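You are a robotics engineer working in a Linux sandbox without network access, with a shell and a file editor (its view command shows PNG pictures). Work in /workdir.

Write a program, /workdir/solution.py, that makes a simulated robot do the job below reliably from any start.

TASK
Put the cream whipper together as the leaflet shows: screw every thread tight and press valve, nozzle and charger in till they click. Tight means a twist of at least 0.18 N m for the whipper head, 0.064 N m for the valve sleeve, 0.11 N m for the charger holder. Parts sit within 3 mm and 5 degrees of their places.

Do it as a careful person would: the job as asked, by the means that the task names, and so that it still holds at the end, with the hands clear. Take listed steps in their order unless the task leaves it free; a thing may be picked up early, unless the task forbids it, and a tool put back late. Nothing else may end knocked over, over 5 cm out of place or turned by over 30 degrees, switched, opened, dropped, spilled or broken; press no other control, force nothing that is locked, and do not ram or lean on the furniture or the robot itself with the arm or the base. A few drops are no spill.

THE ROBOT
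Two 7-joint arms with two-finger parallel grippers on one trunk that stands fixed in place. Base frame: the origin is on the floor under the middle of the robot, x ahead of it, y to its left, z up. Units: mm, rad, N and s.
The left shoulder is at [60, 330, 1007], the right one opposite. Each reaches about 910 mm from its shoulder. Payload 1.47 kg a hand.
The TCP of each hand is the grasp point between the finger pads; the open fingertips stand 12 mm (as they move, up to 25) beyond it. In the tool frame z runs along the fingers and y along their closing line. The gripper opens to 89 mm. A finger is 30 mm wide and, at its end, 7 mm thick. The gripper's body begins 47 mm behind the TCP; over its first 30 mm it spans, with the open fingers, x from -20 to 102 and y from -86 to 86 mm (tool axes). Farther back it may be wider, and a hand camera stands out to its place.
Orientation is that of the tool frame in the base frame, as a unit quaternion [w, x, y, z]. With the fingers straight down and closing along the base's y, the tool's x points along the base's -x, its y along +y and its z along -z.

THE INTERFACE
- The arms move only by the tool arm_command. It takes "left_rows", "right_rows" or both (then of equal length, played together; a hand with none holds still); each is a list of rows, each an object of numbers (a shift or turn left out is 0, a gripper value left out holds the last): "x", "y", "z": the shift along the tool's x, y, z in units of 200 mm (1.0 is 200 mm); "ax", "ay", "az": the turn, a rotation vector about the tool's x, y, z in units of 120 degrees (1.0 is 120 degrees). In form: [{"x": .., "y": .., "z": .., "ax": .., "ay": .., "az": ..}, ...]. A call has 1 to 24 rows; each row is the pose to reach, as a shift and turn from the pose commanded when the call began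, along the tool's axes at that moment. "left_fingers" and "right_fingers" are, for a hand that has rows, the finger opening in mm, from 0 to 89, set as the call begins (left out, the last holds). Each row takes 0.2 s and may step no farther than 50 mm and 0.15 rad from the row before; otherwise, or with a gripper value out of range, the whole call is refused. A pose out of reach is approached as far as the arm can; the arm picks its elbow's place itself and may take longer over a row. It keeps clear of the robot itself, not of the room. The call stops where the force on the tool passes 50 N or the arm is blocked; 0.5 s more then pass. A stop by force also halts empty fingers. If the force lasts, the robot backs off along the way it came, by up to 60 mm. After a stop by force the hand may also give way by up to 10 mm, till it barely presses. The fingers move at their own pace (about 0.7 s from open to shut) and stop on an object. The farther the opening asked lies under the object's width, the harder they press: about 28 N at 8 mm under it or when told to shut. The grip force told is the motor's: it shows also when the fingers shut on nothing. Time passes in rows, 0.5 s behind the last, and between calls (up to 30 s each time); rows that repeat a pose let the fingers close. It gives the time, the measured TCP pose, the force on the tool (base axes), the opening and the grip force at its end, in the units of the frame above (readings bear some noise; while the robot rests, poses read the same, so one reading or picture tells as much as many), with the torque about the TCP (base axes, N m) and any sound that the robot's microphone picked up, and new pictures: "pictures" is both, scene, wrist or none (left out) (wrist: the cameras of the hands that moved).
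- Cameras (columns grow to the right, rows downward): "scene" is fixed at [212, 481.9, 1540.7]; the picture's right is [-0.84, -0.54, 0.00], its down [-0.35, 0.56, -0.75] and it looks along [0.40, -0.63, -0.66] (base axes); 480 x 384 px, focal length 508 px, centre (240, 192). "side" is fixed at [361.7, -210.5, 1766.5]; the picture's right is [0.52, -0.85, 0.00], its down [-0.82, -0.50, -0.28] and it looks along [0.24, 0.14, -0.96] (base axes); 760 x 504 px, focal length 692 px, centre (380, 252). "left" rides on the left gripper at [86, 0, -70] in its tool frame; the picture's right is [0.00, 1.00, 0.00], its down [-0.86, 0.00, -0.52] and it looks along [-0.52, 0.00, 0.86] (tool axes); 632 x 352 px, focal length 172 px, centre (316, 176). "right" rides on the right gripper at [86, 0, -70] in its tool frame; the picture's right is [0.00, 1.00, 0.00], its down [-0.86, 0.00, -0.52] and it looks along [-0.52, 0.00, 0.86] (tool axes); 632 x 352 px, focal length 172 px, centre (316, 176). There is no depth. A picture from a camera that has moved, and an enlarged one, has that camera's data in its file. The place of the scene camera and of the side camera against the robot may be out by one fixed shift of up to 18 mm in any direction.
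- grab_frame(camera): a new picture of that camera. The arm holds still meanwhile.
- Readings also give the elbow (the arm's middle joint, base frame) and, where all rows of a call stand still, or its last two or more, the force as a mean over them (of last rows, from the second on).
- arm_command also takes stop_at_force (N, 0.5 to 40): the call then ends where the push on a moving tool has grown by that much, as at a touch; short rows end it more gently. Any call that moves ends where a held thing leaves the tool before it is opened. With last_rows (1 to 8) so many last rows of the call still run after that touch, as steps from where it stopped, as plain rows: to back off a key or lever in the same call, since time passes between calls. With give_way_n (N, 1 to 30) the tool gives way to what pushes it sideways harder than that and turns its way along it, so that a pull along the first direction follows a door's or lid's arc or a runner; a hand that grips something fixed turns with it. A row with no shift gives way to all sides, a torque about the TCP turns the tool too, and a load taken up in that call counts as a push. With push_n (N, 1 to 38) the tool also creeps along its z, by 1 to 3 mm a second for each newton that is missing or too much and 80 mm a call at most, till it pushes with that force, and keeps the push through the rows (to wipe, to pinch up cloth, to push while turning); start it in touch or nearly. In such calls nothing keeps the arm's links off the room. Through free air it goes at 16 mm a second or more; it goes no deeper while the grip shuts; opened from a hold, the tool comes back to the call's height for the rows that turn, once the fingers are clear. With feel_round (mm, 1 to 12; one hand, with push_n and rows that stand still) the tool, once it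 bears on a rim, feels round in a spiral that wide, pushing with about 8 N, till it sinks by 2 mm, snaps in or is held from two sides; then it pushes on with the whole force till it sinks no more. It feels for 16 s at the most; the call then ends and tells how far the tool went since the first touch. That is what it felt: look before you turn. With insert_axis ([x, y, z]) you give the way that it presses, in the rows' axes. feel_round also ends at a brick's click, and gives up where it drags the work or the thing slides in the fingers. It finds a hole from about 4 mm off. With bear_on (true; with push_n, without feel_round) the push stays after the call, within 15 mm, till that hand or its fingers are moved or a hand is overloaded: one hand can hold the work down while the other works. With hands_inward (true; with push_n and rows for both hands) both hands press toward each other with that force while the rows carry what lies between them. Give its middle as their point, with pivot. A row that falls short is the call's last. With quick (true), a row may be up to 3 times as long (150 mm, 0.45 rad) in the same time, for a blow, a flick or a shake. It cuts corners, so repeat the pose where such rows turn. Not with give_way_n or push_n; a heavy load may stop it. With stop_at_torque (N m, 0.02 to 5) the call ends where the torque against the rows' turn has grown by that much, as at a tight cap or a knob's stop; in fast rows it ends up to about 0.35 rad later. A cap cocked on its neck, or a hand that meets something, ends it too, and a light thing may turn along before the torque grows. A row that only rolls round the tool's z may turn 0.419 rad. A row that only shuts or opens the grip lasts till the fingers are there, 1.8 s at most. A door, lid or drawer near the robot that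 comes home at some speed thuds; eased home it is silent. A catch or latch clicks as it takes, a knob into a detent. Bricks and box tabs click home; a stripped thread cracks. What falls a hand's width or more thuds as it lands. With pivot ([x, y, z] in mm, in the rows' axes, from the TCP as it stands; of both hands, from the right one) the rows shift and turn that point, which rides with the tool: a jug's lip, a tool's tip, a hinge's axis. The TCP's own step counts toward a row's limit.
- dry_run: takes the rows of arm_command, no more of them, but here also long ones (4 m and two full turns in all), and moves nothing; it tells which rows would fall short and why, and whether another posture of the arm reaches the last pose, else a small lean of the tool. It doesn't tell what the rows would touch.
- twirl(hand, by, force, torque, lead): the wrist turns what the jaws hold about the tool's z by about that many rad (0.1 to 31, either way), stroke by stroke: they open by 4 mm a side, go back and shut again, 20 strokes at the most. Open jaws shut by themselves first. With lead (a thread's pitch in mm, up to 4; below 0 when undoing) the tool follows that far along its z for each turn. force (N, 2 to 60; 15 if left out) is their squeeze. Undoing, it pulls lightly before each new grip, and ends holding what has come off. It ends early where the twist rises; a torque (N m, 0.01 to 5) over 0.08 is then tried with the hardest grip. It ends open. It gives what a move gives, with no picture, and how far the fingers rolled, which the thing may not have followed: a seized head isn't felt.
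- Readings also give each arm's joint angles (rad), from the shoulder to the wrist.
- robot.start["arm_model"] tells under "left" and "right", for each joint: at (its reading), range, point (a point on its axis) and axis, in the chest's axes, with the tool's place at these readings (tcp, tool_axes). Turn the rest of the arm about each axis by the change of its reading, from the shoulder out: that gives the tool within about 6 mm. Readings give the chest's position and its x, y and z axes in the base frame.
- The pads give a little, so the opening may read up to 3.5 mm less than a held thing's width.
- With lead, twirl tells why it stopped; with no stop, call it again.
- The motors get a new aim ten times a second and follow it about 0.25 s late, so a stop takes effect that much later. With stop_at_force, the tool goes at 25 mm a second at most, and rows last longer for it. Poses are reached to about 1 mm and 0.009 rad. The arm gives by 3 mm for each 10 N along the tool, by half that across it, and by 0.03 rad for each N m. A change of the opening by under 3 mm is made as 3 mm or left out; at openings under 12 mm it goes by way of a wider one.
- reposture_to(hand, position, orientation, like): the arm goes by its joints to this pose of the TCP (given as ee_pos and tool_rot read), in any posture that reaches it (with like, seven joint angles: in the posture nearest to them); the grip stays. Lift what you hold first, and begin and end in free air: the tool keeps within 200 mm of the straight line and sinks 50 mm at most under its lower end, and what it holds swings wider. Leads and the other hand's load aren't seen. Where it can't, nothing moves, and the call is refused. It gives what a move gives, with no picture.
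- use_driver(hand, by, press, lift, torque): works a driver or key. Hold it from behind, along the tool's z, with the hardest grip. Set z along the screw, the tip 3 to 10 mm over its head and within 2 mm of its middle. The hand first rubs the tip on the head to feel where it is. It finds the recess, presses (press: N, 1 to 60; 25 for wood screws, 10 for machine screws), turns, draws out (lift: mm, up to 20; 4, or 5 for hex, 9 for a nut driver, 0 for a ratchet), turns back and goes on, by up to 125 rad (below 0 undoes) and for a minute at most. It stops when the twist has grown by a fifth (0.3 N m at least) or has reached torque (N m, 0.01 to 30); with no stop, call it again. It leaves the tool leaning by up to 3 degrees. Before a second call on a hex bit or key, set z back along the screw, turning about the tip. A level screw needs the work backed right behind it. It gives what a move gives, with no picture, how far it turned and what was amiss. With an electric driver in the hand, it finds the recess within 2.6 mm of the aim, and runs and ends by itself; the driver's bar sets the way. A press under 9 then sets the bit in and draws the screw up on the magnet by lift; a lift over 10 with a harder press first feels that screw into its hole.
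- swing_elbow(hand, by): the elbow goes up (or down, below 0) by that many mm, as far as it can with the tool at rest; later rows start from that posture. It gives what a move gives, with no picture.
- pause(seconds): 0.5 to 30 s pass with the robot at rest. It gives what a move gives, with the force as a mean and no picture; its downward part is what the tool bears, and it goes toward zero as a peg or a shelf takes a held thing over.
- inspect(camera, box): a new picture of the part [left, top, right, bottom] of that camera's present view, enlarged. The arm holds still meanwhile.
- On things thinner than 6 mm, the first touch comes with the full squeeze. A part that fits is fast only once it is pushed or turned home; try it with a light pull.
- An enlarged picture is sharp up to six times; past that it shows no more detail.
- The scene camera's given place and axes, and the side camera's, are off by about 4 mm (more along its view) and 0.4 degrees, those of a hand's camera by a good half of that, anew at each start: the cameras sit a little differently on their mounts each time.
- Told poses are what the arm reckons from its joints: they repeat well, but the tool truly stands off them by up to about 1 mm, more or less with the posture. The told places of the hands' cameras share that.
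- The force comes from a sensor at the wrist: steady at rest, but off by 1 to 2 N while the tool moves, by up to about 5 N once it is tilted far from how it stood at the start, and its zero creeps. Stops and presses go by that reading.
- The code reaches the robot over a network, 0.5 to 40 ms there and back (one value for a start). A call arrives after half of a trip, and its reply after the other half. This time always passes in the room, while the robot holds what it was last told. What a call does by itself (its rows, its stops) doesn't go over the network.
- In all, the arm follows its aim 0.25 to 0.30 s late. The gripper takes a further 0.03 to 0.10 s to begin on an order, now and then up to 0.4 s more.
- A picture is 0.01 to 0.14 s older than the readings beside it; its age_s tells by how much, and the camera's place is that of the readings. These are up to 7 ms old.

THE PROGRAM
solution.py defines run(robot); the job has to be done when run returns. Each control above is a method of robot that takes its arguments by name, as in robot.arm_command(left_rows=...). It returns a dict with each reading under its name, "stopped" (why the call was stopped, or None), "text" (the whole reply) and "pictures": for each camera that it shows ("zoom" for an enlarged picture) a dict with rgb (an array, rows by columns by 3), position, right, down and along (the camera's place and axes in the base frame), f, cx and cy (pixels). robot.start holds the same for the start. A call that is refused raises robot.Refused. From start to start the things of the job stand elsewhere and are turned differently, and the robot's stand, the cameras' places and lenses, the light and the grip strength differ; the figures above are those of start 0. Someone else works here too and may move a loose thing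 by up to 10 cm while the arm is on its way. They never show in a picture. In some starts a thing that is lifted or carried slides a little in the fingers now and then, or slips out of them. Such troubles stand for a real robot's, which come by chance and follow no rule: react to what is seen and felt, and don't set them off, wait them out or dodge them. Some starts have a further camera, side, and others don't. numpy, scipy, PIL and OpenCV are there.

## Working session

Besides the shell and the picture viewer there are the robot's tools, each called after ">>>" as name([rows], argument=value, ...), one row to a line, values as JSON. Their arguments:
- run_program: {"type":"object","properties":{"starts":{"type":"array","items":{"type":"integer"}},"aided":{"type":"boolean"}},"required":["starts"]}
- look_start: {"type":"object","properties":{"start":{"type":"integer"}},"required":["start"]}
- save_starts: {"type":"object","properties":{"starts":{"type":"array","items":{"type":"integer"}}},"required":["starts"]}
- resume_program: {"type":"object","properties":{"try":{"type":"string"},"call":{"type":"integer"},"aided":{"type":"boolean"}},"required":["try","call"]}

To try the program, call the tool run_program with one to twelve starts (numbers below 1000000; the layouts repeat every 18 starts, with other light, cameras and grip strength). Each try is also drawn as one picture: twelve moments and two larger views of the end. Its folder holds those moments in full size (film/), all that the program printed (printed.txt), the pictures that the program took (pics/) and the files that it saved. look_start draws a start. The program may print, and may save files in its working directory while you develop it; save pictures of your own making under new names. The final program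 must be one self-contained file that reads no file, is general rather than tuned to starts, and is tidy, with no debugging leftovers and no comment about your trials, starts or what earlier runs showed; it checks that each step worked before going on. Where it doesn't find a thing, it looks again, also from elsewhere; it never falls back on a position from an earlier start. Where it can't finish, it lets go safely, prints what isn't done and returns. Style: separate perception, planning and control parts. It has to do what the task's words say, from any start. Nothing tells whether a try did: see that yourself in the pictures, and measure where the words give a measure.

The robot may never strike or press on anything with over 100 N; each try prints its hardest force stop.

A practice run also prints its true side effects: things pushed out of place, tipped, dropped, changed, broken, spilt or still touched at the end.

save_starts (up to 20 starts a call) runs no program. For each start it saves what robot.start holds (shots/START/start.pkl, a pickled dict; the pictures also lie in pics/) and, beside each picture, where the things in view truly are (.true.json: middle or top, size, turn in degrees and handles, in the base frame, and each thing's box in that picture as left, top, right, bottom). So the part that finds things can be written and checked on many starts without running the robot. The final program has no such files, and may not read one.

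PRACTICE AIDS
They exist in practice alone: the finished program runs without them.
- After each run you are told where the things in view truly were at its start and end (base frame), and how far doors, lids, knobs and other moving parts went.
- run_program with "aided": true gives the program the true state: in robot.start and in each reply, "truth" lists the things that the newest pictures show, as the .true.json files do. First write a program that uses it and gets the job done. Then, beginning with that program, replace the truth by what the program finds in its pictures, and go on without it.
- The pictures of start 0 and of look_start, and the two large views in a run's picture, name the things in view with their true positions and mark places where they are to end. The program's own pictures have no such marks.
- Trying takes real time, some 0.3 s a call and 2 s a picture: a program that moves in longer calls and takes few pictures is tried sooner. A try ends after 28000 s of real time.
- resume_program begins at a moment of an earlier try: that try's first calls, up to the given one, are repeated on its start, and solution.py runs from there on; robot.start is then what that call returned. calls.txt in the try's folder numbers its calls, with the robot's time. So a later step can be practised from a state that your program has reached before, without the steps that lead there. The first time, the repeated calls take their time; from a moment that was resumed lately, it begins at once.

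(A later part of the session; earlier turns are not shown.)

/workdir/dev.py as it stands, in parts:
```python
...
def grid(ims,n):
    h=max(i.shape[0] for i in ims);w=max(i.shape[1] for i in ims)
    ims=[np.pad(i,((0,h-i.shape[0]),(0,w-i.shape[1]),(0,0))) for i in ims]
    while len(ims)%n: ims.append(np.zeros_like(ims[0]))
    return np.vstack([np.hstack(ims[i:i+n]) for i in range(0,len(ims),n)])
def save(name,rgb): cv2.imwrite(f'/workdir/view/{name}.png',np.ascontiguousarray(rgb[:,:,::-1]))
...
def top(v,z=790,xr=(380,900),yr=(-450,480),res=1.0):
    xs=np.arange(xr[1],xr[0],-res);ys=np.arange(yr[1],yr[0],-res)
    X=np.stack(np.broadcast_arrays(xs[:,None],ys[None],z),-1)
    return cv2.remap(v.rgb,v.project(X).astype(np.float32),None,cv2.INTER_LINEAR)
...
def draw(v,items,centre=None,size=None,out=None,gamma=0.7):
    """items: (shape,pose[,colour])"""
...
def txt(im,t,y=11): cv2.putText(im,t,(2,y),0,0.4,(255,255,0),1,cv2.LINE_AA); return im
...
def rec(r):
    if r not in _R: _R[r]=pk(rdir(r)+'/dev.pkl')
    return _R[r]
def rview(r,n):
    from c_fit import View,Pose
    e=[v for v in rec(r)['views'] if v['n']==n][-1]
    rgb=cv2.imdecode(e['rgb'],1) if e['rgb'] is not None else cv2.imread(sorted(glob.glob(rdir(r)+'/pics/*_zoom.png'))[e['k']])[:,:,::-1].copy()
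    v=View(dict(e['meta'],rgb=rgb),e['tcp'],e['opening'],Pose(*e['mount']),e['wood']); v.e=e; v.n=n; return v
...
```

```bash
cd /workdir; cat src/f_plan.py; cat lg.py tr.sh fin.py ed.py
```

```text
from e_kinematics import *
# ---8<---
# ============================================================================ planning: grasps, routes and places

Grip = namedtuple('Grip', 'frame width offsets depths cost')
Grasp = namedtuple('Grasp', 'tool opening width cost')
Load = namedtuple('Load', 'part held width')
GripZone = namedtuple('GripZone', 'height radius depths fitting_offsets other_offsets')
GRIP_ZONES = {
    BOTTLE: GripZone(135.0, 21.0, (16.0, 12.0), (0.0,), ()),
    SEAL: GripZone(7.0, 21.0, (3.5, 2.0), (0.0,), (-6.0, 6.0)),
    HEAD: GripZone(28.0, 28.0, (20.0, 15.0, 11.0), (0.0,), (-6.0, 6.0)),
    VALVE: GripZone(16.0, 6.8, (5.3, 4.2, 3.2), (-11.5, -13.0), (0.0, -6.0, 6.0, 12.0)),
    SLEEVE: GripZone(14.0, 11.0, (9.0, 7.0, 5.0, 3.5), (-11.5, -15.0), (0.0, -6.0, 7.0, 14.0)),
    NOZZLE: GripZone(9.0, 9.0, (7.3, 5.5, 3.8), (-9.0, -12.0), (0.0, -5.0, 6.0, 12.0)),
    CHARGER: GripZone(36.0, 9.0, (7.3, 5.5, 3.8), (0.0, 6.0, -7.0, -14.0), (14.0, 21.0, -21.0)),
    HOLDER: GripZone(37.0, 13.4, (11.0, 8.0, 5.5, 3.8), (-8.0, 0.0, 7.0, -16.0, -23.0), (16.0, 24.0))}
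SIDE_GRIP = np.array([[0.0, 0.0, -1.0], [0.0, 1.0, 0.0], [1.0, 0.0, 0.0]])
APPROACH = 45.0
WHIPPER_YAW = np.radians(-95.0)


def load_of(part, pose, grasp):
    """How a part will sit in the hand once the fingers have centred it and squared it."""
    held = grasp.tool.inverse() * pose
    by_its_ends = abs(held.z[1]) > 0.7
    anchor = part.middle if by_its_ends else GRIP_ZONES[part].height * UP
    held = held.turned(align(held.z, held.z * ([0, 1, 0] if by_its_ends else [1, 0, 1])), held(anchor))
    return Load(part, held.shifted([0.0, -held(anchor)[1], 0.0]), grasp.width)


def lift_of(part):
    return 14.0 if part is BOTTLE else 24.0


def lookout(part, tool):
    """Above and behind the pose that fits a part: the camera sees both the part and its seat."""
    behind = 90.0 * tool.z if part in SLENDER else 60.0 * tool.R[:, 0]
    return tool.shifted((SEATS[part].entry + 16.0) * UP - behind * [1, 1, 0])


class Planner:
    """Plans for one arm among obstacles."""

    def __init__(self, kinematics, room, obstacles):
        self.kinematics, self.room = kinematics, room
        self.obstacles = [(room, Pose([0, 0, 0]))] + list(obstacles)

    def gap(self, tools, opening, load=None, also=()):
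        """The room around the hand and its load at each of several poses."""
        hand = gripper(opening)
        points, margins = hand.skin, hand.margins
        if load:
            skin = load.held(load.part.skin[::3])
            points, margins = np.vstack([points, skin]), np.r_[margins, np.zeros(len(skin))]
        return clearance(np.array([tool(points) for tool in tools]), margins, self.obstacles + list(also))

    def posture(self, tool, slack=6.0):
        """Joint angles that reach a pose with the arm clear of things, or None."""
        joints = self.kinematics.inverse(tool, slack)
        if joints is None:
            return None
        _, elbow, wrist = self.kinematics.links(joints)
        line = elbow + np.linspace(0, 1, 8)[:, None] * (wrist - elbow)
        return joints if clearance(line, LINK_RADIUS, self.obstacles) > 5.0 else None

    def reaches(self, tool, back=APPROACH, slack=6.0):
        """Whether the arm reaches a pose straight from some way behind it, with some slack before it is stretched."""
        near = self.posture(tool, slack)
        far = self.posture(tool * Pose([0, 0, -back]), slack) if back and near is not None else near
        return far is not None and np.abs(near - far).max() < 0.6 and abs(near[6]) < 2.85 and near[5] > 0

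    # ------------------------------------------------------------------------ grasps

    @staticmethod
    def side_grips(part, pose, for_fitting):
        """Grips whose closing line crosses the part's axis."""
        zone = GRIP_ZONES[part]
        offsets = zone.fitting_offsets if for_fitting else sorted(zone.fitting_offsets + zone.other_offsets, key=abs)
        spins = np.arange(0.0, 2 * np.pi, np.radians(7.5)) + azimuth(UP @ pose.R)
        pitches = np.arange(-180.0, 180.0, 7.5)
        if for_fitting:
            pitches = np.array([0, -5, 5, -10, 10, -15, 15, -22] if part in SLENDER else [-90, -97, -83, -105, -75, -68])
        if part not in SLENDER:
            spins, pitches = spins[::2], pitches[np.abs(pitches + 90) < (25 if part is BOTTLE else 46)]
        pitches = np.radians(pitches)
        axes = (pose.R @ np.array([rot_z(spin) for spin in spins]) @ SIDE_GRIP)[:, None] @ np.array([rot_y(p) for p in pitches])
        lean, slope = np.arccos(np.clip(-axes[..., 2, 2], -1, 1)), np.abs(np.arcsin(np.clip(axes[..., 2, 1], -1, 1)))
        skew = np.abs(wrap(2 * pitches + (0.0 if part in SLENDER else np.pi))) / 2
        good = (lean < np.radians(50 if on_end(part, pose) else 36)) & (slope < np.radians(23))
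        return [Grip(Pose(pose(zone.height * UP), R), 2 * zone.radius, offsets, zone.depths, cost)
                for R, cost in zip(axes[good], (2.0 * lean + 4.0 * slope + 2.0 * skew)[good])]

    @staticmethod
    def end_grips(part, pose):
        """Grips of a lying part from end to end."""
        grips, depths = [], (part.radius - 2.5, 3.0)
        for closing, lean in itertools.product((pose.z, -pose.z), np.radians([0.0, 12.0, -12.0, 24.0, -24.0])):
            along = turn(lean * closing) @ unit(closing[2] * closing - UP)
            frame = Pose(pose(part.middle), np.stack([np.cross(closing, along), closing, along], 1))
            grips.append(Grip(frame, part.length, (0.0, -6.0, 6.0, -10.0, 10.0), depths, 1.0 + 2.0 * abs(lean)))
        return grips

    def is_open(self, grasp, part, pose, spare):
        """Whether the open hand gets to a grasp with room to spare on both sides of the fingers."""
        path = [grasp.tool * Pose([0, 0, -back]) for back in (0.0, 15.0, APPROACH)]
        return (self.gap(path, grasp.opening + 2 * spare).min() > 1.0
                and self.gap(path, grasp.opening, also=[(part, pose)]).min() > 1.0
                and self.gap([grasp.tool.shifted(lift_of(part) * UP)], grasp.width)[0] > 1.0)

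    def grasps(self, part, pose, for_fitting, failed=()):
        """Grasps of a part that are free and within reach, the best first; those like failed ones come later."""
        grips, options = self.side_grips(part, pose, for_fitting), []
        if part in SLENDER and not for_fitting and abs(pose.z[2]) < 0.4:
            grips += self.end_grips(part, pose)
        for frame, width, offsets, depths, cost in grips:
            if self.reaches(frame * Pose([-offsets[0], 0.0, -18.0])):
                cost += 0.1 * abs(wrap(azimuth(frame.R[:, 0]) - azimuth(frame.p - self.kinematics.shoulder)))
                for (i, offset), (j, depth) in itertools.product(enumerate(offsets), enumerate(depths)):
                    tool = frame * Pose([-offset, 0.0, depth - finger_tip(width)])
                    doubt = sum(np.linalg.norm(tool.p - old.p) < 5.0 and np.trace(tool.R.T @ old.R) > 2.97 for old in failed)
                    options += [(Grasp(tool, width + 2 * gap, width, cost + 0.25 * i + 0.35 * j + doubt + extra), spare)
                                for gap, spare, extra in ((6.5, 2.0, 0.0), (4.0, 1.5, 0.3), (2.5, 0.3, 1.0))]
        done = set()
        for grasp, spare in sorted(options, key=lambda option: option[0].cost):
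            if grasp.tool in done or self.gap([grasp.tool], grasp.width)[0] < 1.0:
                done.add(grasp.tool)
            elif self.is_open(grasp, part, pose, spare) and self.reaches(grasp.tool):
                done.add(grasp.tool)
                yield grasp

    def takes_easily(self, part, rest):
        """Whether a part resting there could be taken for fitting from straight above, with room to spare."""
        zone = GRIP_ZONES[part]
        bearings = [azimuth(rest.z)] if part in SLENDER else azimuth(rest.R[:, 1]) + np.array([0.0, np.pi])
        for R in map(tool_axes, bearings):
            back = [zone.fitting_offsets[0], 0.0, finger_tip(2 * zone.radius) - zone.depths[-1]]
            tool = Pose(rest(zone.height * UP) - R @ back, R)
            path = [tool * Pose([0, 0, -lift]) for lift in (8.0, APPROACH + 25.0)]
            if self.reaches(tool, APPROACH + 25.0, 25.0) and self.gap(path, 2 * zone.radius + 22.0).min() > 8.0:
                return True
        return False

    def release(self, load, rest):
        """The tool's pose and opening for laying its load down in a resting pose, or None."""
        tool, opening = rest * load.held.inverse(), min(load.width + 12.0, 89.0)
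        if load.part in SLENDER:
            tool = tool.turned(turn(rest.z * np.arctan2(np.cross(UP, tool.z) @ rest.z, -tool.z[2])), rest.p)
        if tool.z[2] < -0.6 and self.reaches(tool):
            for height in (0.7, 3.0, 6.0):
                raised = tool.shifted(height * UP)
                if min(self.gap([raised], width)[0] for width in (load.width, opening + 4.0)) > 1.2:
                    return Grasp(raised, opening, load.width, height)
        return None

    def fitting_pose(self, load, whipper):
        """The tool's pose that holds its load at its seat, or None."""
        part, held = load.part, load.held
        upright = align(held.z, UP)
        if part is HEAD:
            bearing = azimuth(upright[:, 1]) + np.pi / 2 + WHIPPER_YAW + 0.15 - azimuth(upright @ held.R[:, 0])
        else:
            bearing = azimuth(-whipper.R[:, 0]) if part in SLENDER else 0.7
        for turned in np.radians([0.0, -12.0, 12.0, -25.0, 25.0, -40.0, 40.0]):
            R = rot_z(bearing + turned - np.pi / 2 - azimuth(upright[:, 1])) @ upright
            tool = Pose(whipper(SEATS[part].place.p) - R @ held.p, R)
            lowest = tool.shifted((SEATS[part].entry if part is SEAL else 0.0) * UP)
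            watch = lookout(part, tool)
            if (self.reaches(tool, 0.0) and self.reaches(watch, 0.0) and self.gap([watch], load.width, load)[0] > 10.0
                    and min(self.gap([lowest], load.width + extra)[0] for extra in (0.0, 12.0)) > 0.5):
                return tool
        return None

    # ------------------------------------------------------------------------ looking

    def viewpoint(self, target, size, aside, distances):
        """A pose from which the camera sees a thing of some size from above and somewhat aside, or None."""
        radial = azimuth(target - self.kinematics.shoulder)
        tries = itertools.product(distances, (1.0, 0.5), (0.15, 0.5, -0.15), (0.3, 0.65, 0.0), (0.0, 0.9, -0.9))
        for distance, share, short, lean, twist in tries:
            ray = unit(UP + share * aside - short * heading(radial))
            R = tool_axes(radial + twist, lean)
            tool = Pose(target + distance * ray - R @ CAMERA_MOUNT.p, R)
            seen = (tool * CAMERA_MOUNT).local(target)
            sight = target + np.arange(size + 20.0, distance, 15.0)[:, None] * ray
            if (-0.7 < seen[1] / seen[2] < -0.05 and abs(seen[0] / seen[2]) < 0.9 and self.reaches(tool, 0.0)
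                    and clearance(sight, 12.0, self.obstacles) > 0 and self.gap([tool], 89.0)[0] > 15.0):
                return tool
        return None

    # ------------------------------------------------------------------------ routes

    def stance(self, tool, joints):
        """A pose as place, lean and bearing; the bearing counts on from where the wrist can turn."""
        lean = turn_vector(align(-UP, tool.z))
        usual = azimuth(tool.p - self.kinematics.shoulder) - joints[6] * self.kinematics.signs[6]
        return np.r_[tool.p, lean, usual + wrap(azimuth(turn(-lean) @ tool.R[:, 0]) - usual)]

    @staticmethod
    def leg(start, end, step):
        """The poses between two stances."""
        span = end - start
        count = int(np.ceil(max(np.linalg.norm(span[:3]) / step, (np.linalg.norm(span[3:6]) + abs(span[6])) / 0.14, 1)))
        stances = start + np.arange(1, count + 1)[:, None] / count * span
        return [Pose(s[:3], turn(s[3:6]) @ tool_axes(s[6])) for s in stances]

    def waypoints(self, start, goal):
        """Stances through which a route may lead."""
        low, high = sorted((start[2], goal[2]))
        across = np.arange(min(start[1], goal[1]) - 110.0, max(start[1], goal[1]) + 130.0, 70.0)
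        places = [start[:2], goal[:2], *itertools.product(self.room.front + np.arange(-40.0, 290.0, 40.0), across)]
        heights = np.unique(np.round([low, low + 28.0, low + 75.0, high + 20.0, max(high + 70.0, 1070.0)]))
        turns = np.unique(np.round([start[3:], goal[3:], np.r_[0, 0, 0, goal[6]], np.r_[0, 0, 0, start[6]]], 2), axis=0)
        return np.array([np.r_[place, height, axes] for place in places for height in heights for axes in turns])

    def route(self, tool, joints, goal, opening, load=None):
        """Legs, as pairs of stances, from a pose to a goal; a load is kept low and over the table. None if no way."""
        final = self.kinematics.inverse(goal)
        if final is None:
            return None
        nodes = np.array([self.stance(tool, joints), self.stance(goal, final)])
        ends, end_margins = nodes[:, :3], np.minimum(self.gap([tool, goal], opening, load) - 0.7, 9.0)

        def are_clear(poses):
            near_end = np.linalg.norm(np.array([pose.p for pose in poses])[:, None] - ends, axis=-1) < 70.0
            return self.gap(poses, opening, load) > np.where(near_end, end_margins, 9.0).min(axis=1)

        def is_free(a, b):
            poses = self.leg(a, b, 14.0)
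            if not (are_clear(poses[::-4]).all() and are_clear(poses).all()):
                return False
            postures = [self.posture(pose, 1.0) for pose in poses[::-2]]
            return all(q is not None and q[5] > 0 for q in postures) and np.all(np.abs(np.diff(postures, axis=0)) < 0.9)

        if (not load or abs(goal.p[2] - tool.p[2]) < 30.0) and is_free(*nodes):
            return [nodes]
        nodes = np.vstack([nodes, self.waypoints(*nodes)])
        span = nodes[:, None].astype(np.float32) - nodes[None].astype(np.float32)
        cost = np.linalg.norm(span[..., :3], axis=-1) + 70.0 * np.linalg.norm(span[..., 3:], axis=-1)
        if load:
            risk = 1 + (nodes[:, 2] - nodes[:, 2].min()) / 50.0 + 6.0 * ramp(self.room.inset(nodes), 50.0, 0.0)
            cost = cost * (risk[:, None] + risk[None]) / 2
        return shortest_way(nodes, cost + 60.0, is_free)


def shortest_way(nodes, cost, is_free):
    """The cheapest chain of free legs from the first node to the second; legs are checked only when they count."""
    usable, queue, reached = {1: True}, [(cost[0, 1], 0.0, 0, None)], {}
    for _ in range(6000):
        if not queue:
            break
        _, spent, node, parent = heapq.heappop(queue)
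        if node in reached:
            continue
        if parent is not None:
            if node not in usable:
                usable[node] = is_free(nodes[node], nodes[node])
            if not (usable[node] and is_free(nodes[parent], nodes[node])):
                continue
        reached[node] = parent
        if node == 1:
            legs = []
            while reached[node] is not None:
                legs.insert(0, nodes[[reached[node], node]])
                node = reached[node]
            return legs
        for other in [1, *np.argsort(cost[node] + 1.3 * cost[:, 1])]:
            if other not in reached and usable.get(other, True):
                total = spent + cost[node, other]
                heapq.heappush(queue, (total + (other != 1) * 1.3 * cost[other, 1], total, other, node))
    return None


Site = namedtuple('Site', 'place hold body')
HOLD_APPROACH = 75.0


def hold_pose(place, bearing):
    """The left hand round the bottle's waist, leaning down, with its camera underneath."""
    R = tool_axes(bearing, np.radians(68.0), np.pi)
    return Pose(np.r_[place[:2], TABLE + 89.0] - 13.0 * R[:, 2], R)


def hold_path(hold):
    """From free air down to the hold."""
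    far = hold * Pose([0, 0, -190.0])
    return [far.shifted(80.0 * UP), far, hold * Pose([0, 0, -HOLD_APPROACH]), hold]


def site_at(place, left):
    """The best way for the left arm's planner to steady a bottle at a place, or None."""
    radial = azimuth(place - left.kinematics.shoulder)
    for turned in np.radians([12.0, 18.0, -12.0, 24.0, -18.0]):
        path = hold_path(hold_pose(place, radial + turned))
        postures = [left.posture(tool, 8.0) for tool in path]
        if (all(q is not None and q[5] < 0 for q in postures) and np.ptp([q[6] for q in postures]) < 1.0
                and left.gap(path, 85.0).min() > 2.0):
            body = arm_body(left.kinematics, postures[-1], path[-1], 62.0, ARM_BERTH + 12.0)
            return Site(np.r_[place[:2], TABLE], path[-1], body)
    return None


def crowding(site):
    """The room that the bottle, the hand that steadies it and the hand that works on it take up."""
    column = Shape('column', Lathe('steel', [(0, 52), (140, 52)]))
    return site.body[:1] + [(gripper(85.0), site.hold * Pose([0, 0, -HOLD_APPROACH])), (column, Pose(site.place))]


def choose_site(left, parts):
    """Where to build the whipper: well inside the table, to the right, and in the way of few parts."""
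    room, best = left.room, (np.inf, None)
    for inset, y in itertools.product(np.arange(85.0, 170.0, 15.0), np.arange(-440.0, -150.0, 15.0)):
        site = site_at(np.array([room.front + inset, y, TABLE]), left)
        if site:
            gaps = np.array([clearance(pose(part.skin), 0.0, crowding(site)) for part, pose in parts])
            cost = 2.0 * np.sum(gaps < 8.0) + np.sum(1 - np.clip(gaps, 0, 30) / 30) + abs(inset - 125.0) / 30.0 + y / 120.0
            best = min(best, (cost, site), key=lambda entry: entry[0])
    return best[1]


def resting_places(part, near, room, board, obstacles):
    """Free level resting poses for a part, on the table or the board, the nearest first."""
    grid = level_grid((room.front + 150.0, room.left - 420.0), (130.0, 400.0), 20.0, TABLE).reshape(-1, 3)
    options = []
    for yaw in np.radians([0.0, 45.0, 90.0, -45.0, -90.0, 135.0]):
        R = align(UP, heading(yaw)) if part in SLENDER else rot_z(yaw - np.pi / 2)
        rest = Pose(part.radius * UP - R @ part.middle if part in SLENDER else 0 * UP, R)
        skins = grid[:, None] + rest(part.surface(12.0))
        beyond_board = np.max(np.abs(board.local(skins)[..., :2]) - BOARD.solids[0].half[:2], axis=-1)
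        on_board, inset = beyond_board.max(axis=1) < -12.0, room.inset(skins).min(axis=1)
        gap = clearance(skins + (10.0 * on_board[:, None, None] + 14.0) * UP, 0.0, obstacles)
        apart = clearance(skins, 0.0, [(shape, pose) for shape, pose in obstacles if shape in PARTS])
        good = (on_board | (beyond_board.min(axis=1) > 15.0)) & (inset > 28.0) & (gap > 13.0) & (apart > 26.0)
        risk = np.linalg.norm(grid - near, axis=1) + 200.0 * ramp(inset, 80.0, 25.0) + 60.0 * on_board + 10.0 * abs(yaw)
        options += [(risk[i], rest.shifted(grid[i] + 10.0 * on_board[i] * UP)) for i in np.flatnonzero(good)]
    return [rest for _, rest in sorted(options, key=lambda option: option[0])]
"""compact log: python lg.py RUN [start] [all|from n]"""
import sys,glob,re
r=int(sys.argv[1]); s=sys.argv[2] if len(sys.argv)>2 else '*'
for d in sorted(glob.glob(f'/workdir/runs/{r:03d}_start{s}'),key=lambda d:int(d.split('start')[-1])):
    L=open(d+'/log.txt').read().split('\n'); print('==',d.split('/')[-1])
    if len(sys.argv)>3:
        a=int(sys.argv[3]); b=int(sys.argv[4]) if len(sys.argv)>4 else 10**6
        for l in L:
            m=re.match(r'\s*\d+ #(\d+) (.*)',l)
            if m and a<=int(m[1])<=b and m[2]!='-': print(m[1],re.sub(r'\s+',' ',m[2])[:170])
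            elif not m and l: print(l[:170])
        continue
    out=[];seen={}
    for l in L:
        m=re.match(r'\s*\d+ #(\d+) (.*)',l)
        if not m:
            if l: out.append('\n'+l[:150])
            continue
        n,t=m[1],re.sub(r'\s+',' ',m[2]).strip(); w=t.split()
        if w[0] in('SURVEY','STEADY') and not any(w[0] in o for o in out[:0]) and seen.setdefault(w[0]+'1',n)==n: continue
        if w[0]=='stroke' and w[1]=='True': out.append('T'+str(max(map(int,w[2:]))))
        elif w[0]=='PICK': out.append(f'{w[2][:3]}{"L" if w[1]=="left" else ""}{w[3][4:]}')
        elif w[0]=='PUT': out.append('>')
        elif 'is fitted' in t: out.append(f'[{w[2][:2].upper()}#{n}]')
        elif w[0] in('>>','STOP','CRASH','END','PRESS','stroke','SURVEY','STEADY') or (w[0]=='heard' and 'snap' not in t) or t.startswith('lower False') or 'NONE' in t or t.startswith('route None'):
            k=t[:40]; seen[k]=seen.get(k,0)+1
            if seen[k]<3: out.append(f'<#{n} {t.replace(">> Setback: ","!")[:110]}>')
    print(' '.join(out))
awk -v a=$2 -v b=$3 '$1>=a && $1<=b' runs/$(printf %03d ${1%%:*})_start${1##*:}/trace.txt | sed -E 's/ +/ /g; s/\[ /[/g; s/arm_c //' | cut -c1-${4:-170}
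"""last seen truth of each run: python fin.py RUN"""
import sys,glob
from dev import *
for d in sorted(glob.glob(f'/workdir/runs/{int(sys.argv[1]):03d}_start*'),key=lambda d:int(d.split('start')[-1])):
    R=pk(d+'/dev.pkl'); T=R['views'][-1]['truth']
    print(d.split('_')[-1],' '.join('%s z%d t%d'%(k[:3],T[k]['centre'][2],T[k]['tilt']) for k in('bottle','seal','head','valve','sleeve','nozzle','charger','holder') if k in T))
def sub(f,a,b,n=1):
    import glob
    f=glob.glob(f'/workdir/src/{f}_*.py')[0] if len(f)==1 else f
    s=open(f).read(); assert s.count(a)>=1,(f,a); assert n==0 or s.count(a)==n,(f,a,s.count(a)); open(f,'w').write(s.replace(a,b))
def between(f,a,b,new):
    """replace from the start of a up to (not including) b"""
    import glob
    f=glob.glob(f'/workdir/src/{f}_*.py')[0] if len(f)==1 else f
    s=open(f).read(); assert s.count(a)==1,(f,a,s.count(a)); i=s.index(a); j=s.index(b,i+1) if b else len(s); open(f,'w').write(s[:i]+new+s[j:])
```

```bash
cd /workdir; python lg.py 036 8 0 130 | cut -c1-200 | head -60; echo; python lg.py 036 13 0 130 | cut -c1-200 | head -50
```

```text
== 036_start8
0 SURVEY
54  survey bottle at [ 657.8 -213.5 847.5] tilt0 az-0 ERR[ 0.8 -0.5 0.5] t0
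54  survey seal at [577.8 7.1 792.8] tilt27 az0 ERR[2.8 1.1 1.8] t25
54  survey holder at [679.9 171.6 797.4] tilt90 az87 ERR[ 2.9 -0.4 3.4] t90
54  survey charger at [ 582.9 -120.2 789.2] tilt89 az-9 ERR[1.9 0.8 0.2] t90
54  survey sleeve at [ 742.9 -168.8 792.3] tilt95 az-94 ERR[0.9 0.2 1.3] t90
54  survey nozzle at [555.5 181.3 791.8] tilt96 az161 ERR[2.5 0.3 3.8] t90
54  survey valve at [664.5 90.3 799.3] tilt83 az-78 ERR[3.5 0.3 2.3] t90
54  survey head at [815. 182.3 806.3] tilt21 az-41 ERR[ 73. 263.3 0.3] t18 dyaw144
54  room 499.0 231.5 [893.5 119.7 780. ] [ 805.7 -218.7 780. ] [675.2 26.7 780. ]
59  see sleeve at [ 741.5 -169.2 791. ] tilt90 az-93 ERR[-0.5 -0.2 -0. ] t90 s0.77 [56, 59]
64  see charger at [ 581.3 -120.8 789. ] tilt90 az-8 ERR[0.3 0.2 0. ] t90 s0.83 [62, 64]
68  see seal at [575.2 5.9 792. ] tilt28 az-16 ERR[ 0.2 -0.1 1. ] t25 s0.96 [66, 68]
72  see valve at [661.9 89.9 796.7] tilt90 az-75 ERR[ 0.9 -0.1 -0.3] t90 s0.95 [70, 72]
78  see holder at [677.5 172.5 793.4] tilt90 az87 ERR[ 0.5 0.5 -0.6] t90 s0.72 [74, 76, 78]
82  see nozzle at [553.3 180.7 789. ] tilt90 az163 ERR[ 0.3 -0.3 1. ] t90 s0.92 [80, 82]
87  see head NONE [84, 87]
92  see head NONE [89, 92]
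92 >> Setback: the head is not where it was.
92 SURVEY

== 036_start13
0 SURVEY
54  survey bottle at [ 689. -224.9 847.5] tilt0 az-0 ERR[-2. -3.9 0.5] t0
54  survey seal at [ 599.3 -127.7 784.6] tilt3 az0 ERR[-1.7 -3.7 -0.4] t0
54  survey holder at [ 598.8 -272.7 795.6] tilt90 az142 ERR[-2.2 -2.7 2.6] t90
54  survey charger at [759.6 -60.5 786.9] tilt89 az92 ERR[-0.4 -4.5 -2.1] t90
54  survey sleeve at [ 537.5 -107.4 793.5] tilt101 az-99 ERR[-1.5 -2.4 2.5] t90
54  survey nozzle at [707.5 146.7 785.9] tilt86 az-121 ERR[ 0.5 -4.3 -2.1] t90
54  survey valve at [528.6 107.8 783.4] tilt87 az-103 ERR[-0.4 -3.2 -3.6] t90
54  survey head at [805. 163.9 795.9] tilt19 az177 ERR[161. -35.1 -4.1] t0 dyaw95
54  room 496.0 224.0 [888.9 134.7 780. ] [ 790.4 -115. 780. ] [645.2 21.3 780. ]
61  see holder at [ 600.3 -272.8 793.4] tilt90 az143 ERR[-0.7 -2.8 0.4] t90 s0.67 [56, 59, 61]
65  see seal at [ 600.2 -125.7 785. ] tilt0 az0 ERR[-0.8 -1.7 -0. ] t0 s0.96 [63, 65]
69  see charger at [759.7 -58. 788.9] tilt90 az91 ERR[-0.3 -2. -0.1] t90 s0.92 [67, 69]
74  see sleeve at [ 539.1 -107.4 791. ] tilt90 az-102 ERR[ 0.1 -2.4 -0. ] t90 s0.76 [71, 74]
78  see valve at [529.7 108.2 786.8] tilt90 az-105 ERR[ 0.7 -2.8 -0.2] t90 s0.94 [76, 78]
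82  see nozzle at [707.7 147.9 789. ] tilt90 az-124 ERR[ 0.7 -3.1 1. ] t90 s0.95 [80, 82]
86  see head NONE [84, 86]
92  see head NONE [89, 92]
92 >> Setback: the head is not where it was.
92 SURVEY
```

```bash
cd /workdir; sed -n 60,150p src/e_kinematics.py; python - <<'E'
from dev import *
from d_find import *
for s in (8,13):
    R=rec(f'036_start{s}')
    print([(v['n'],v['who']) for v in R['views']][:12])
ims=[]
for s in (8,13):
    R=rec(f'036_start{s}')
    ns=[v['n'] for v in R['views'] if v['rgb'] is not None][:2]
    for n in ns:
        v=rview(f'036_start{s}',n); ims.append(top(v,z=800,xr=(470,900),yr=(-350,300),res=1.0))
save('a',grid(ims,2))
E
```

```text
        """The elbow-up posture with the least twisted wrist that reaches the pose, or None."""
        spin = np.linspace(-np.pi, np.pi, 49)
        _, miss, _ = self._chain(pose, spin)
        i = np.flatnonzero(miss[:-1] * miss[1:] <= 0)
        if not len(i):
            return None
        roots = spin[i] + (spin[1] - spin[0]) * miss[i] / (miss[i] - miss[i + 1] + 1e-12)
        joints, _, spare = self._chain(pose, roots)
        good = (spare > slack) & (np.abs(joints[:, 5]) > 0.25) & (np.abs(joints[:, 4]) < 2.0)
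        good &= np.all((joints > self.limits[:, 0] + margin) & (joints < self.limits[:, 1] - margin), 1)
        return joints[good][np.argmin(np.abs(joints[good, 4]))] if good.any() else None


class Gripper(Shape):
    """The hand at one opening, with the points and margins by which it is kept clear of things."""

    def __init__(self, opening):
        half, tip = opening / 2, finger_tip(opening)
        knuckle = [np.interp(opening, (0, 20, 40, 89), ends) for ends in ((42, 51, 59, 77), (-43, -48, -53, -75))]
        pieces = [(Block('black', (-22, -54, -90), (22, 54, -47)), 14.0, 3.0),
                  (Block('black', (-38, -53, -160), (38, 53, -90)), 20.0, 4.0),
                  (Block('black', (-58, -15, -125), (-30, 15, -80)), 15.0, 3.0),
                  (Block('black', (60, -22, -104), (110, 22, -67)), 12.0, 2.0),
                  (rod('white', (0, 0, -160), (0, 0, -270), 46.0), 25.0, 6.0)]
        for side in (1, -1):
            pieces += [(Block('black', (-15, side * half, tip - 40), (15, side * (half + 7.5), tip)), 5.0, 0.0),
                       (Block('black', (-8, side * (half + 7), tip - 45), (8, side * (half + 13), tip - 9)), 7.0, 0.0),
                       (rod('black', (0, side * (half + 9), tip - 44), (0, side * knuckle[0], knuckle[1]), 9.0), 9.0, 1.0)]
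        super().__init__('gripper', *(solid for solid, _, _ in pieces))
        skins = [solid.surface(spacing) for solid, spacing, _ in pieces]
        self.skin = np.vstack(skins)
        self.margins = np.concatenate([np.full(len(skin), piece[2]) for skin, piece in zip(skins, pieces)])


@functools.lru_cache(maxsize=None)
def _gripper(opening):
    return Gripper(opening)


def gripper(opening):
    return _gripper(round(min(opening, 89.0)))


LINK_RADIUS = 52.0
ARM_BERTH = 102.0


def arm_body(kinematics, joints, tool, opening, berth=ARM_BERTH):
    """An arm as an obstacle, with the berth that the robot wants round its links."""
    line = kinematics.links(joints)
    rods = [rod('white', a - 40.0 * unit(b - a), b + 40.0 * unit(b - a), berth) for a, b in zip(line, line[1:])]
    return [(gripper(opening), tool), (Shape('arm', *rods), Pose([0, 0, 0]))]


class Room:
    """The table, the scale and the leaflet along its back and whatever stands to its left, as one obstacle."""

    hub, span = np.zeros(3), np.inf

    def __init__(self, front, left, scale, leaflet):
        self.front, self.left, self.scale, self.leaflet = front, left, scale, leaflet
        self.table = Shape('table', Block('wood', (front, -1000, TABLE - 60), (1200, left, TABLE)))
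        self.beside = Block('white', (front + 70, left + 85, 0), (2000, 2000, 2500))

    def back_row(self, points):
        depth, across, height = np.moveaxis(self.leaflet.local(points) + [4.0, 0.0, -8.0], -1, 0)
        leaflet = np.maximum(np.maximum(-depth, 0.5 * height - 0.866 * depth), across - LEAFLET_HALF_WIDTH - 4.0)
        return np.minimum(SCALE.distance(self.scale.local(points)), leaflet)

    def inset(self, points):
        """How far points lie inside the table's free top, seen from above."""
        low = points[..., :3] * [1, 1, 0] + (TABLE + 14.0) * UP
        return np.min([low[..., 0] - self.front, self.left - low[..., 1], self.back_row(low)], axis=0)

    def may_hold(self, points):
        return self.inset(points) > -12.0

    def distance(self, points):
        return np.minimum(np.minimum(self.table.distance(points), self.beside.distance(points)), self.back_row(points))


def clearance(points, margins, obstacles):
    """The least room between points (last axes) and obstacles, a list of (shape, pose); 30 mm at the most."""
    flat, margins = points.reshape(-1, 3), np.broadcast_to(margins, points.shape[:-1]).ravel()
    room, squares, reach = np.full(len(flat), 30.0), np.einsum('ij,ij->i', flat, flat), margins.max() + 30.0
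    for shape, pose in obstacles:
        hub = pose(shape.hub)
        near = np.flatnonzero(squares - flat @ (2 * hub) < (shape.span + reach) ** 2 - hub @ hub)
        if len(near):
            room[near] = np.minimum(room[near], shape.distance(pose.local(flat[near])) - margins[near])
    return room.reshape(points.shape[:-1]).min(axis=-1)
[(3, 'calibrate'), (4, 'calibrate'), (5, 'calibrate'), (16, 'survey'), (27, 'survey'), (41, 'survey'), (54, 'survey'), (56, 'examine'), (59, 'examine'), (62, 'examine'), (64, 'examine'), (66, 'examine')]
[(3, 'calibrate'), (4, 'calibrate'), (5, 'calibrate'), (16, 'survey'), (27, 'survey'), (41, 'survey'), (54, 'survey'), (56, 'examine'), (59, 'examine'), (61, 'examine'), (63, 'examine'), (65, 'examine')]
```

View /workdir/view/a.png

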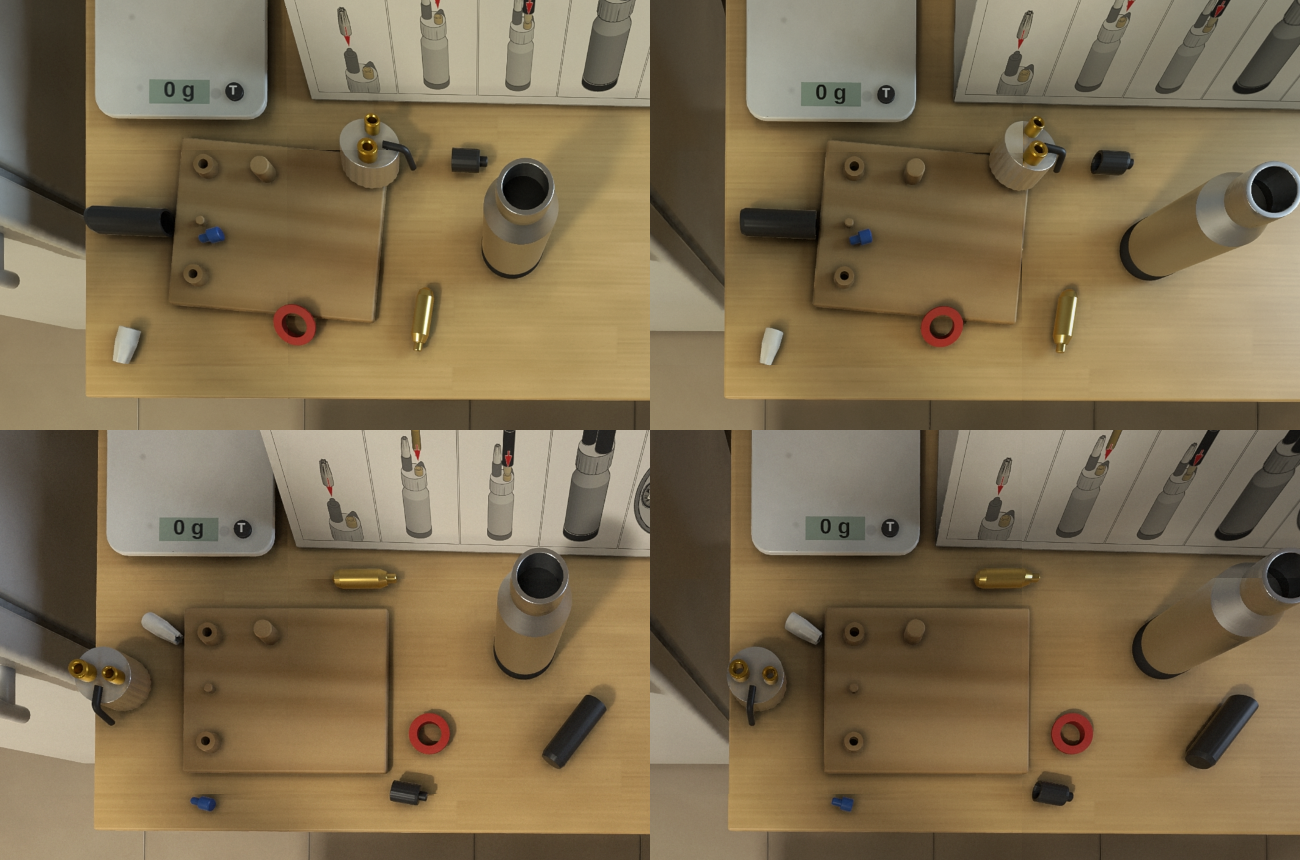

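```bash
cd /workdir; python lg.py 036 9 320 470 | cut -c1-170 | head -50; echo; python lg.py 036 14 | cut -c1-700; 
```

```text
== 036_start9
321  see head at [ 590.6 -337.3 919.4] tilt3 az-95 ERR[-0.4 -0.3 -0.6] t0 dyaw-0 s0.79 [319, 321]
321  whipper s0.45 bottle at [ 582.2 -336.8 847.5] tilt0 az0 ERR[ 0.2 0.2 -0.5] t0
321 >> The head is fitted.
326  see valve at [678.3 -80.7 796.8] tilt90 az-45 ERR[ 0.3 -0.7 -0.2] t90 s0.98 [323, 326]
326 PICK right valve cost0.1 open27 lean0
329  confirm valve at [678.3 -80.4 796.8] tilt90 az-45 ERR[ 0.3 -0.4 -0.2] t90
333  holds w13.2 f22.3
334  STOP stopped in row 18 (right hand): the held thing left the tool ['travel', 'put_on', 'fit_next']
334 >> Setback: stopped in row 18 (right hand): the held thing left the tool.
338  see valve at [ 677. -239.9 786.7] tilt90 az119 ERR[ 2. -4.9 -4.3] t180 s0.64 [336, 338]
338 PICK right valve cost0.2 open27 lean0
342  confirm valve at [ 677.7 -239.7 786.7] tilt90 az124 ERR[ 2.7 -4.7 -4.3] t180
346  holds w13.5 f20.2
349  whipper s0.29 head at [ 591.5 -338.2 920. ] tilt0 az-95 ERR[ 0.5 -1.2 0. ] t0 dyaw1
350  inhand s0.66 valve at [ 575.1 -409.5 965.7] tilt0 az-35 ERR[ 0.1 5.5 -6.3] t90 moved [-1. -0.1 0.2] 0.0deg 350
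353  lower True off [ 0.5 0.3 -2.9]
361  see valve at [ 583.9 -321.9 940.9] tilt6 az-34 ERR[ 0.9 4.1 -6.1] t104 s0.93 [358, 361]
361  whipper s0.65 head at [ 591.1 -337. 920. ] tilt0 az-95 ERR[ 0.1 -0. 0. ] t0 dyaw1
361 PRESS valve
371  see valve at [ 583.2 -321.5 940.6] tilt1 az-34 ERR[ 0.2 4.5 -6.4] t105 s0.92 [368, 371]
371  whipper s0.65 head at [ 590.9 -337. 920. ] tilt0 az-95 ERR[-0.1 -0. 0. ] t0 dyaw1
371 PRESS valve
380  see valve at [ 583. -321.7 940.4] tilt1 az-34 ERR[ 0. 4.3 -6.6] t105 s0.91 [377, 380]
380  whipper s0.65 head at [ 591. -337.2 920.1] tilt0 az-94 ERR[-0. 0.8 0.1] t0 dyaw2
380 PRESS valve
388  see valve at [ 583. -321.7 940.3] tilt2 az-34 ERR[-0. 4.3 -6.7] t105 s0.92 [386, 388]
388  whipper s0.65 head at [ 590.9 -337.2 920.1] tilt0 az-95 ERR[-0.1 0.8 0.1] t0 dyaw1
388 PRESS valve
396  see valve at [ 583.4 -321.7 940.6] tilt2 az-34 ERR[ 0.4 4.3 -6.4] t104 s0.91 [394, 396]
396  whipper s0.65 head at [ 591.3 -337.2 920.1] tilt0 az-95 ERR[-0.7 0.8 0.1] t0 dyaw1
396 PRESS valve
404  see valve at [ 583.7 -321.4 940.6] tilt2 az-34 ERR[ 0.7 4.6 -6.4] t104 s0.90 [402, 404]
404  whipper s0.65 head at [ 591.4 -337.1 920.1] tilt0 az-95 ERR[-0.6 0.9 0.1] t0 dyaw1
404 PRESS valve
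412  see valve at [ 583.7 -321.8 940.6] tilt2 az-34 ERR[ 0.7 4.2 -6.4] t104 s0.92 [410, 412]
412  whipper s0.65 head at [ 591.4 -337.3 920.1] tilt0 az-95 ERR[-0.6 0.7 0.1] t0 dyaw1
412 PRESS valve
420  see valve at [ 583.6 -321.7 940.6] tilt1 az-34 ERR[ 0.6 4.3 -6.4] t104 s0.92 [418, 420]
420  whipper s0.64 head at [ 591.4 -337.3 920.1] tilt0 az-95 ERR[-0.6 0.7 0.1] t0 dyaw1
420 PRESS valve
428  see valve at [ 583.5 -322. 940.5] tilt3 az-34 ERR[ 0.5 4. -6.5] t103 s0.92 [426, 428]
428  whipper s0.64 head at [ 591.4 -337.5 920.1] tilt0 az-95 ERR[-0.6 0.5 0.1] t0 dyaw1
428 PRESS valve
436  see valve at [ 584.2 -321.2 940.1] tilt4 az-34 ERR[ 1.2 4.8 -6.9] t103 s0.90 [434, 436]
436  whipper s0.65 head at [ 591.6 -337.5 920.1] tilt0 az-95 ERR[-0.4 0.5 0.1] t0 dyaw1
436 PRESS valve
444  see valve at [ 583.6 -322.2 941.1] tilt3 az-34 ERR[ 0.6 3.8 -5.9] t103 s0.90 [442, 444]
444  whipper s0.65 head at [ 591.6 -337.5 920.2] tilt0 az-95 ERR[-0.4 0.5 0.2] t0 dyaw1
444 PRESS valve

== 036_start14
bot0.0 > sea0.5 > hea0.5 > val0.5 > nozL0.1 > noz0.1 > chaL0.0 > <#197 STOP stopped in row 8 (left hand): the held thing left the tool ['travel', 'put_down', 'relay']> <#197 !stopped in row 8 (left hand): the held thing left the tool.> chaL0.4 > cha0.1 > hol0.1 > sea0.0 <#302 STOP stopped in row 1 (right hand): the held thing left the tool ['grip', 'pick', 'fit_next']> [SE#315] hea0.0 T430 [HE#414] val0.1 <#442 PRESS valve> <#451 PRESS valve> <#1403 >> Not fitted: valve, sleeve, nozzle, charger, holder.> <#1403 END real 2545s cpu 130s>
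```

```bash
cd /workdir; python lg.py 036 14 415 470 | cut -c1-170; ./tr.sh 36:14 428 450 150; python - <<'E'
from dev import *
from d_find import *
ims=[]
for r,ns in (('036_start9',(336,338,342,350,358,361)),('036_start14',(431,432,440,442,449,451))):
    have=[v['n'] for v in rec(r)['views']]
    for n in ns:
        n=min(have,key=lambda k:abs(k-n))
        v=rview(r,n); c=np.array(v.e['truth']['valve']['centre'])
        d=np.linalg.norm(c-v.camera.p)
        ims.append(txt(draw(v,[],c,55*v.f/d,220),f'{r[-2:]} {n}'))
save('a',grid(ims,6))
E
```

```text
== 036_start14
420  see valve at [596.1 -12.9 786.8] tilt90 az-2 ERR[-0.9 0.1 -0.2] t90 s0.98 [417, 420]
420 PICK right valve cost0.1 open27 lean0
423  confirm valve at [596.1 -12.2 786.8] tilt90 az-0 ERR[-0.9 0.8 -0.2] t90
427  holds w13.1 f21.2
430  whipper s0.37 head at [ 633.2 -308.6 920. ] tilt0 az-109 ERR[ 0.2 -0.6 0. ] t0 dyaw-0
431  inhand s0.61 valve at [ 599.9 -375.2 964.8] tilt0 az71 ERR[-0.1 0.8 -1.2] t2 moved [-1.4 -0. 0.1] 0.1deg 431
434  lower True off [1. 0.3 1.9]
442  see valve at [ 629.7 -291.1 946.1] tilt14 az73 ERR[-0.3 -0.1 0.1] t11 s0.97 [439, 442]
442  whipper s0.67 head at [ 632.9 -307.3 920. ] tilt0 az-109 ERR[-0.1 -0.3 0. ] t0 dyaw0
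442 PRESS valve
451  see valve at [ 630. -291.2 946.6] tilt15 az73 ERR[-0. 0.8 -0.4] t12 s0.97 [449, 451]
451  whipper s0.66 head at [ 632.9 -307.3 920.1] tilt0 az-109 ERR[-0.1 -0.3 0.1] t0 dyaw0
451 PRESS valve
459  see valve at [ 629.7 -291.5 946.5] tilt15 az73 ERR[-0.3 0.5 -0.5] t13 s0.96 [457, 459]
459  whipper s0.66 head at [ 632.8 -307.5 920.1] tilt0 az-109 ERR[-0.2 -0.5 0.1] t0 dyaw0
459 PRESS valve
467  see valve at [ 630. -291.6 947.1] tilt17 az73 ERR[-0. 0.4 0.1] t13 s0.97 [465, 467]
467  whipper s0.66 head at [ 632.9 -307.3 920.1] tilt0 az-109 ERR[-1.1 -0.3 0.1] t0 dyaw0
467 PRESS valve
428 658.9 r travel<put_on<fit_next p[736. -348.8 858.1] b34 l36 dq0.14 F[-0.7 0.5 0.4] Tz-0.110 w13.1/22.3 
429 663.9 r travel<put_on<fit_next p[593.7 -393.1 982.5] b71 l90 dq0.61 F[-0.5 0.7 -0.1] Tz-0.140 w13.1/21.6 
432 666.3 r go<put_on<fit_next p[623.9 -308.2 976. ] b71 l90 dq0.68 F[-0.5 0.5 -0.3] Tz-0.120 w13.1/21.9 
433 668.5 r touch<lower<put_on p[623.9 -307.9 966.7] b71 l90 dq0.67 F[-0.1 0.7 0. ] Tz-0.150 w13.1/21.6 the force on the tool changed by as much as wa
434 685.8 r push<lower<put_on p[624.7 -308.2 960.6] b72 l90 dq0.65 F[-2.6 1.3 7.2] Tz-0.110 w13.1/21.3 [[0.9, -0.4, -2.8]]
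435 687.2 r grip<let_go<put_on p[624.4 -308.2 960.6] b73 l90 dq0.65 F[-0.6 0.4 -0.3] Tz-0.130 w25.3/0.0 
436 688.5 r go<let_go<put_on p[609.6 -353. 957. ] b71 l90 dq0.61 F[-0.1 0.6 0.1] Tz-0.070 w25.3/0.1 
437 692.9 r travel<examine<fit_next p[550.6 -398.6 1019.6] b4 l18 dq0.71 F[-0.5 0.5 0. ] Tz-0.040 w25.3/0.0 
438 694.5 r repos reposture<straighten<travel p[550.8 -398.7 1019.7] b4 l17 dq0.01 F[-0.5 0.5 0.3] Tz-0.040 w25.3/0.1 
440 696.1 r travel<examine<fit_next p[536.6 -195.4 1018.9] b4 l17 dq0.30 F[0. 0.3 0.1] Tz-0.040 w25.3/0.1 
441 697.2 r repos reposture<straighten<travel p[536.6 -194.7 1018.7] b4 l17 dq0.02 F[-0.3 0.4 0. ] Tz-0.030 w25.3/0.1 
443 698.7 r grip<spread<hover p[536.6 -194.7 1018.7] b4 l17 dq0.02 F[-0.5 0.3 -0.1] Tz-0.020 w0.0/17.4 
444 700.1 r travel<hover<press p[629.2 -293.6 1009.5] b3 l0 dq0.10 F[-0.6 0.6 0.8] Tz-0.020 w0.0/17.6 
445 704.0 r touch<press<fasten p[629.3 -293.7 982.2] b3 l0 dq0.10 F[-0.9 0.4 1.1] Tz-0.020 w0.0/17.9 the force on the tool changed by as much as was a
446 706.9 r press<fasten<fit_next p[631. -293.7 981.6] b3 l1 dq0.10 F[-3.8 0.3 18.1] Tz-0.010 w0.0/17.4 
447 708.1 r go<press<fasten p[629.5 -293.1 997.6] b3 l0 dq0.10 F[-0.7 0.5 -0.1] Tz-0.010 w0.0/17.4 
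448 710.0 r travel<examine<fit_next p[551. -398.4 1025.5] b3 l17 dq0.20 F[-0.7 0.8 0.3] Tz-0.050 w0.0/17.3 
450 712.5 r travel<examine<fit_next p[536.9 -196.3 1024.9] b3 l17 dq0.11 F[-0.6 0.4 0.2] Tz-0.030 w0.0/17.3 
```

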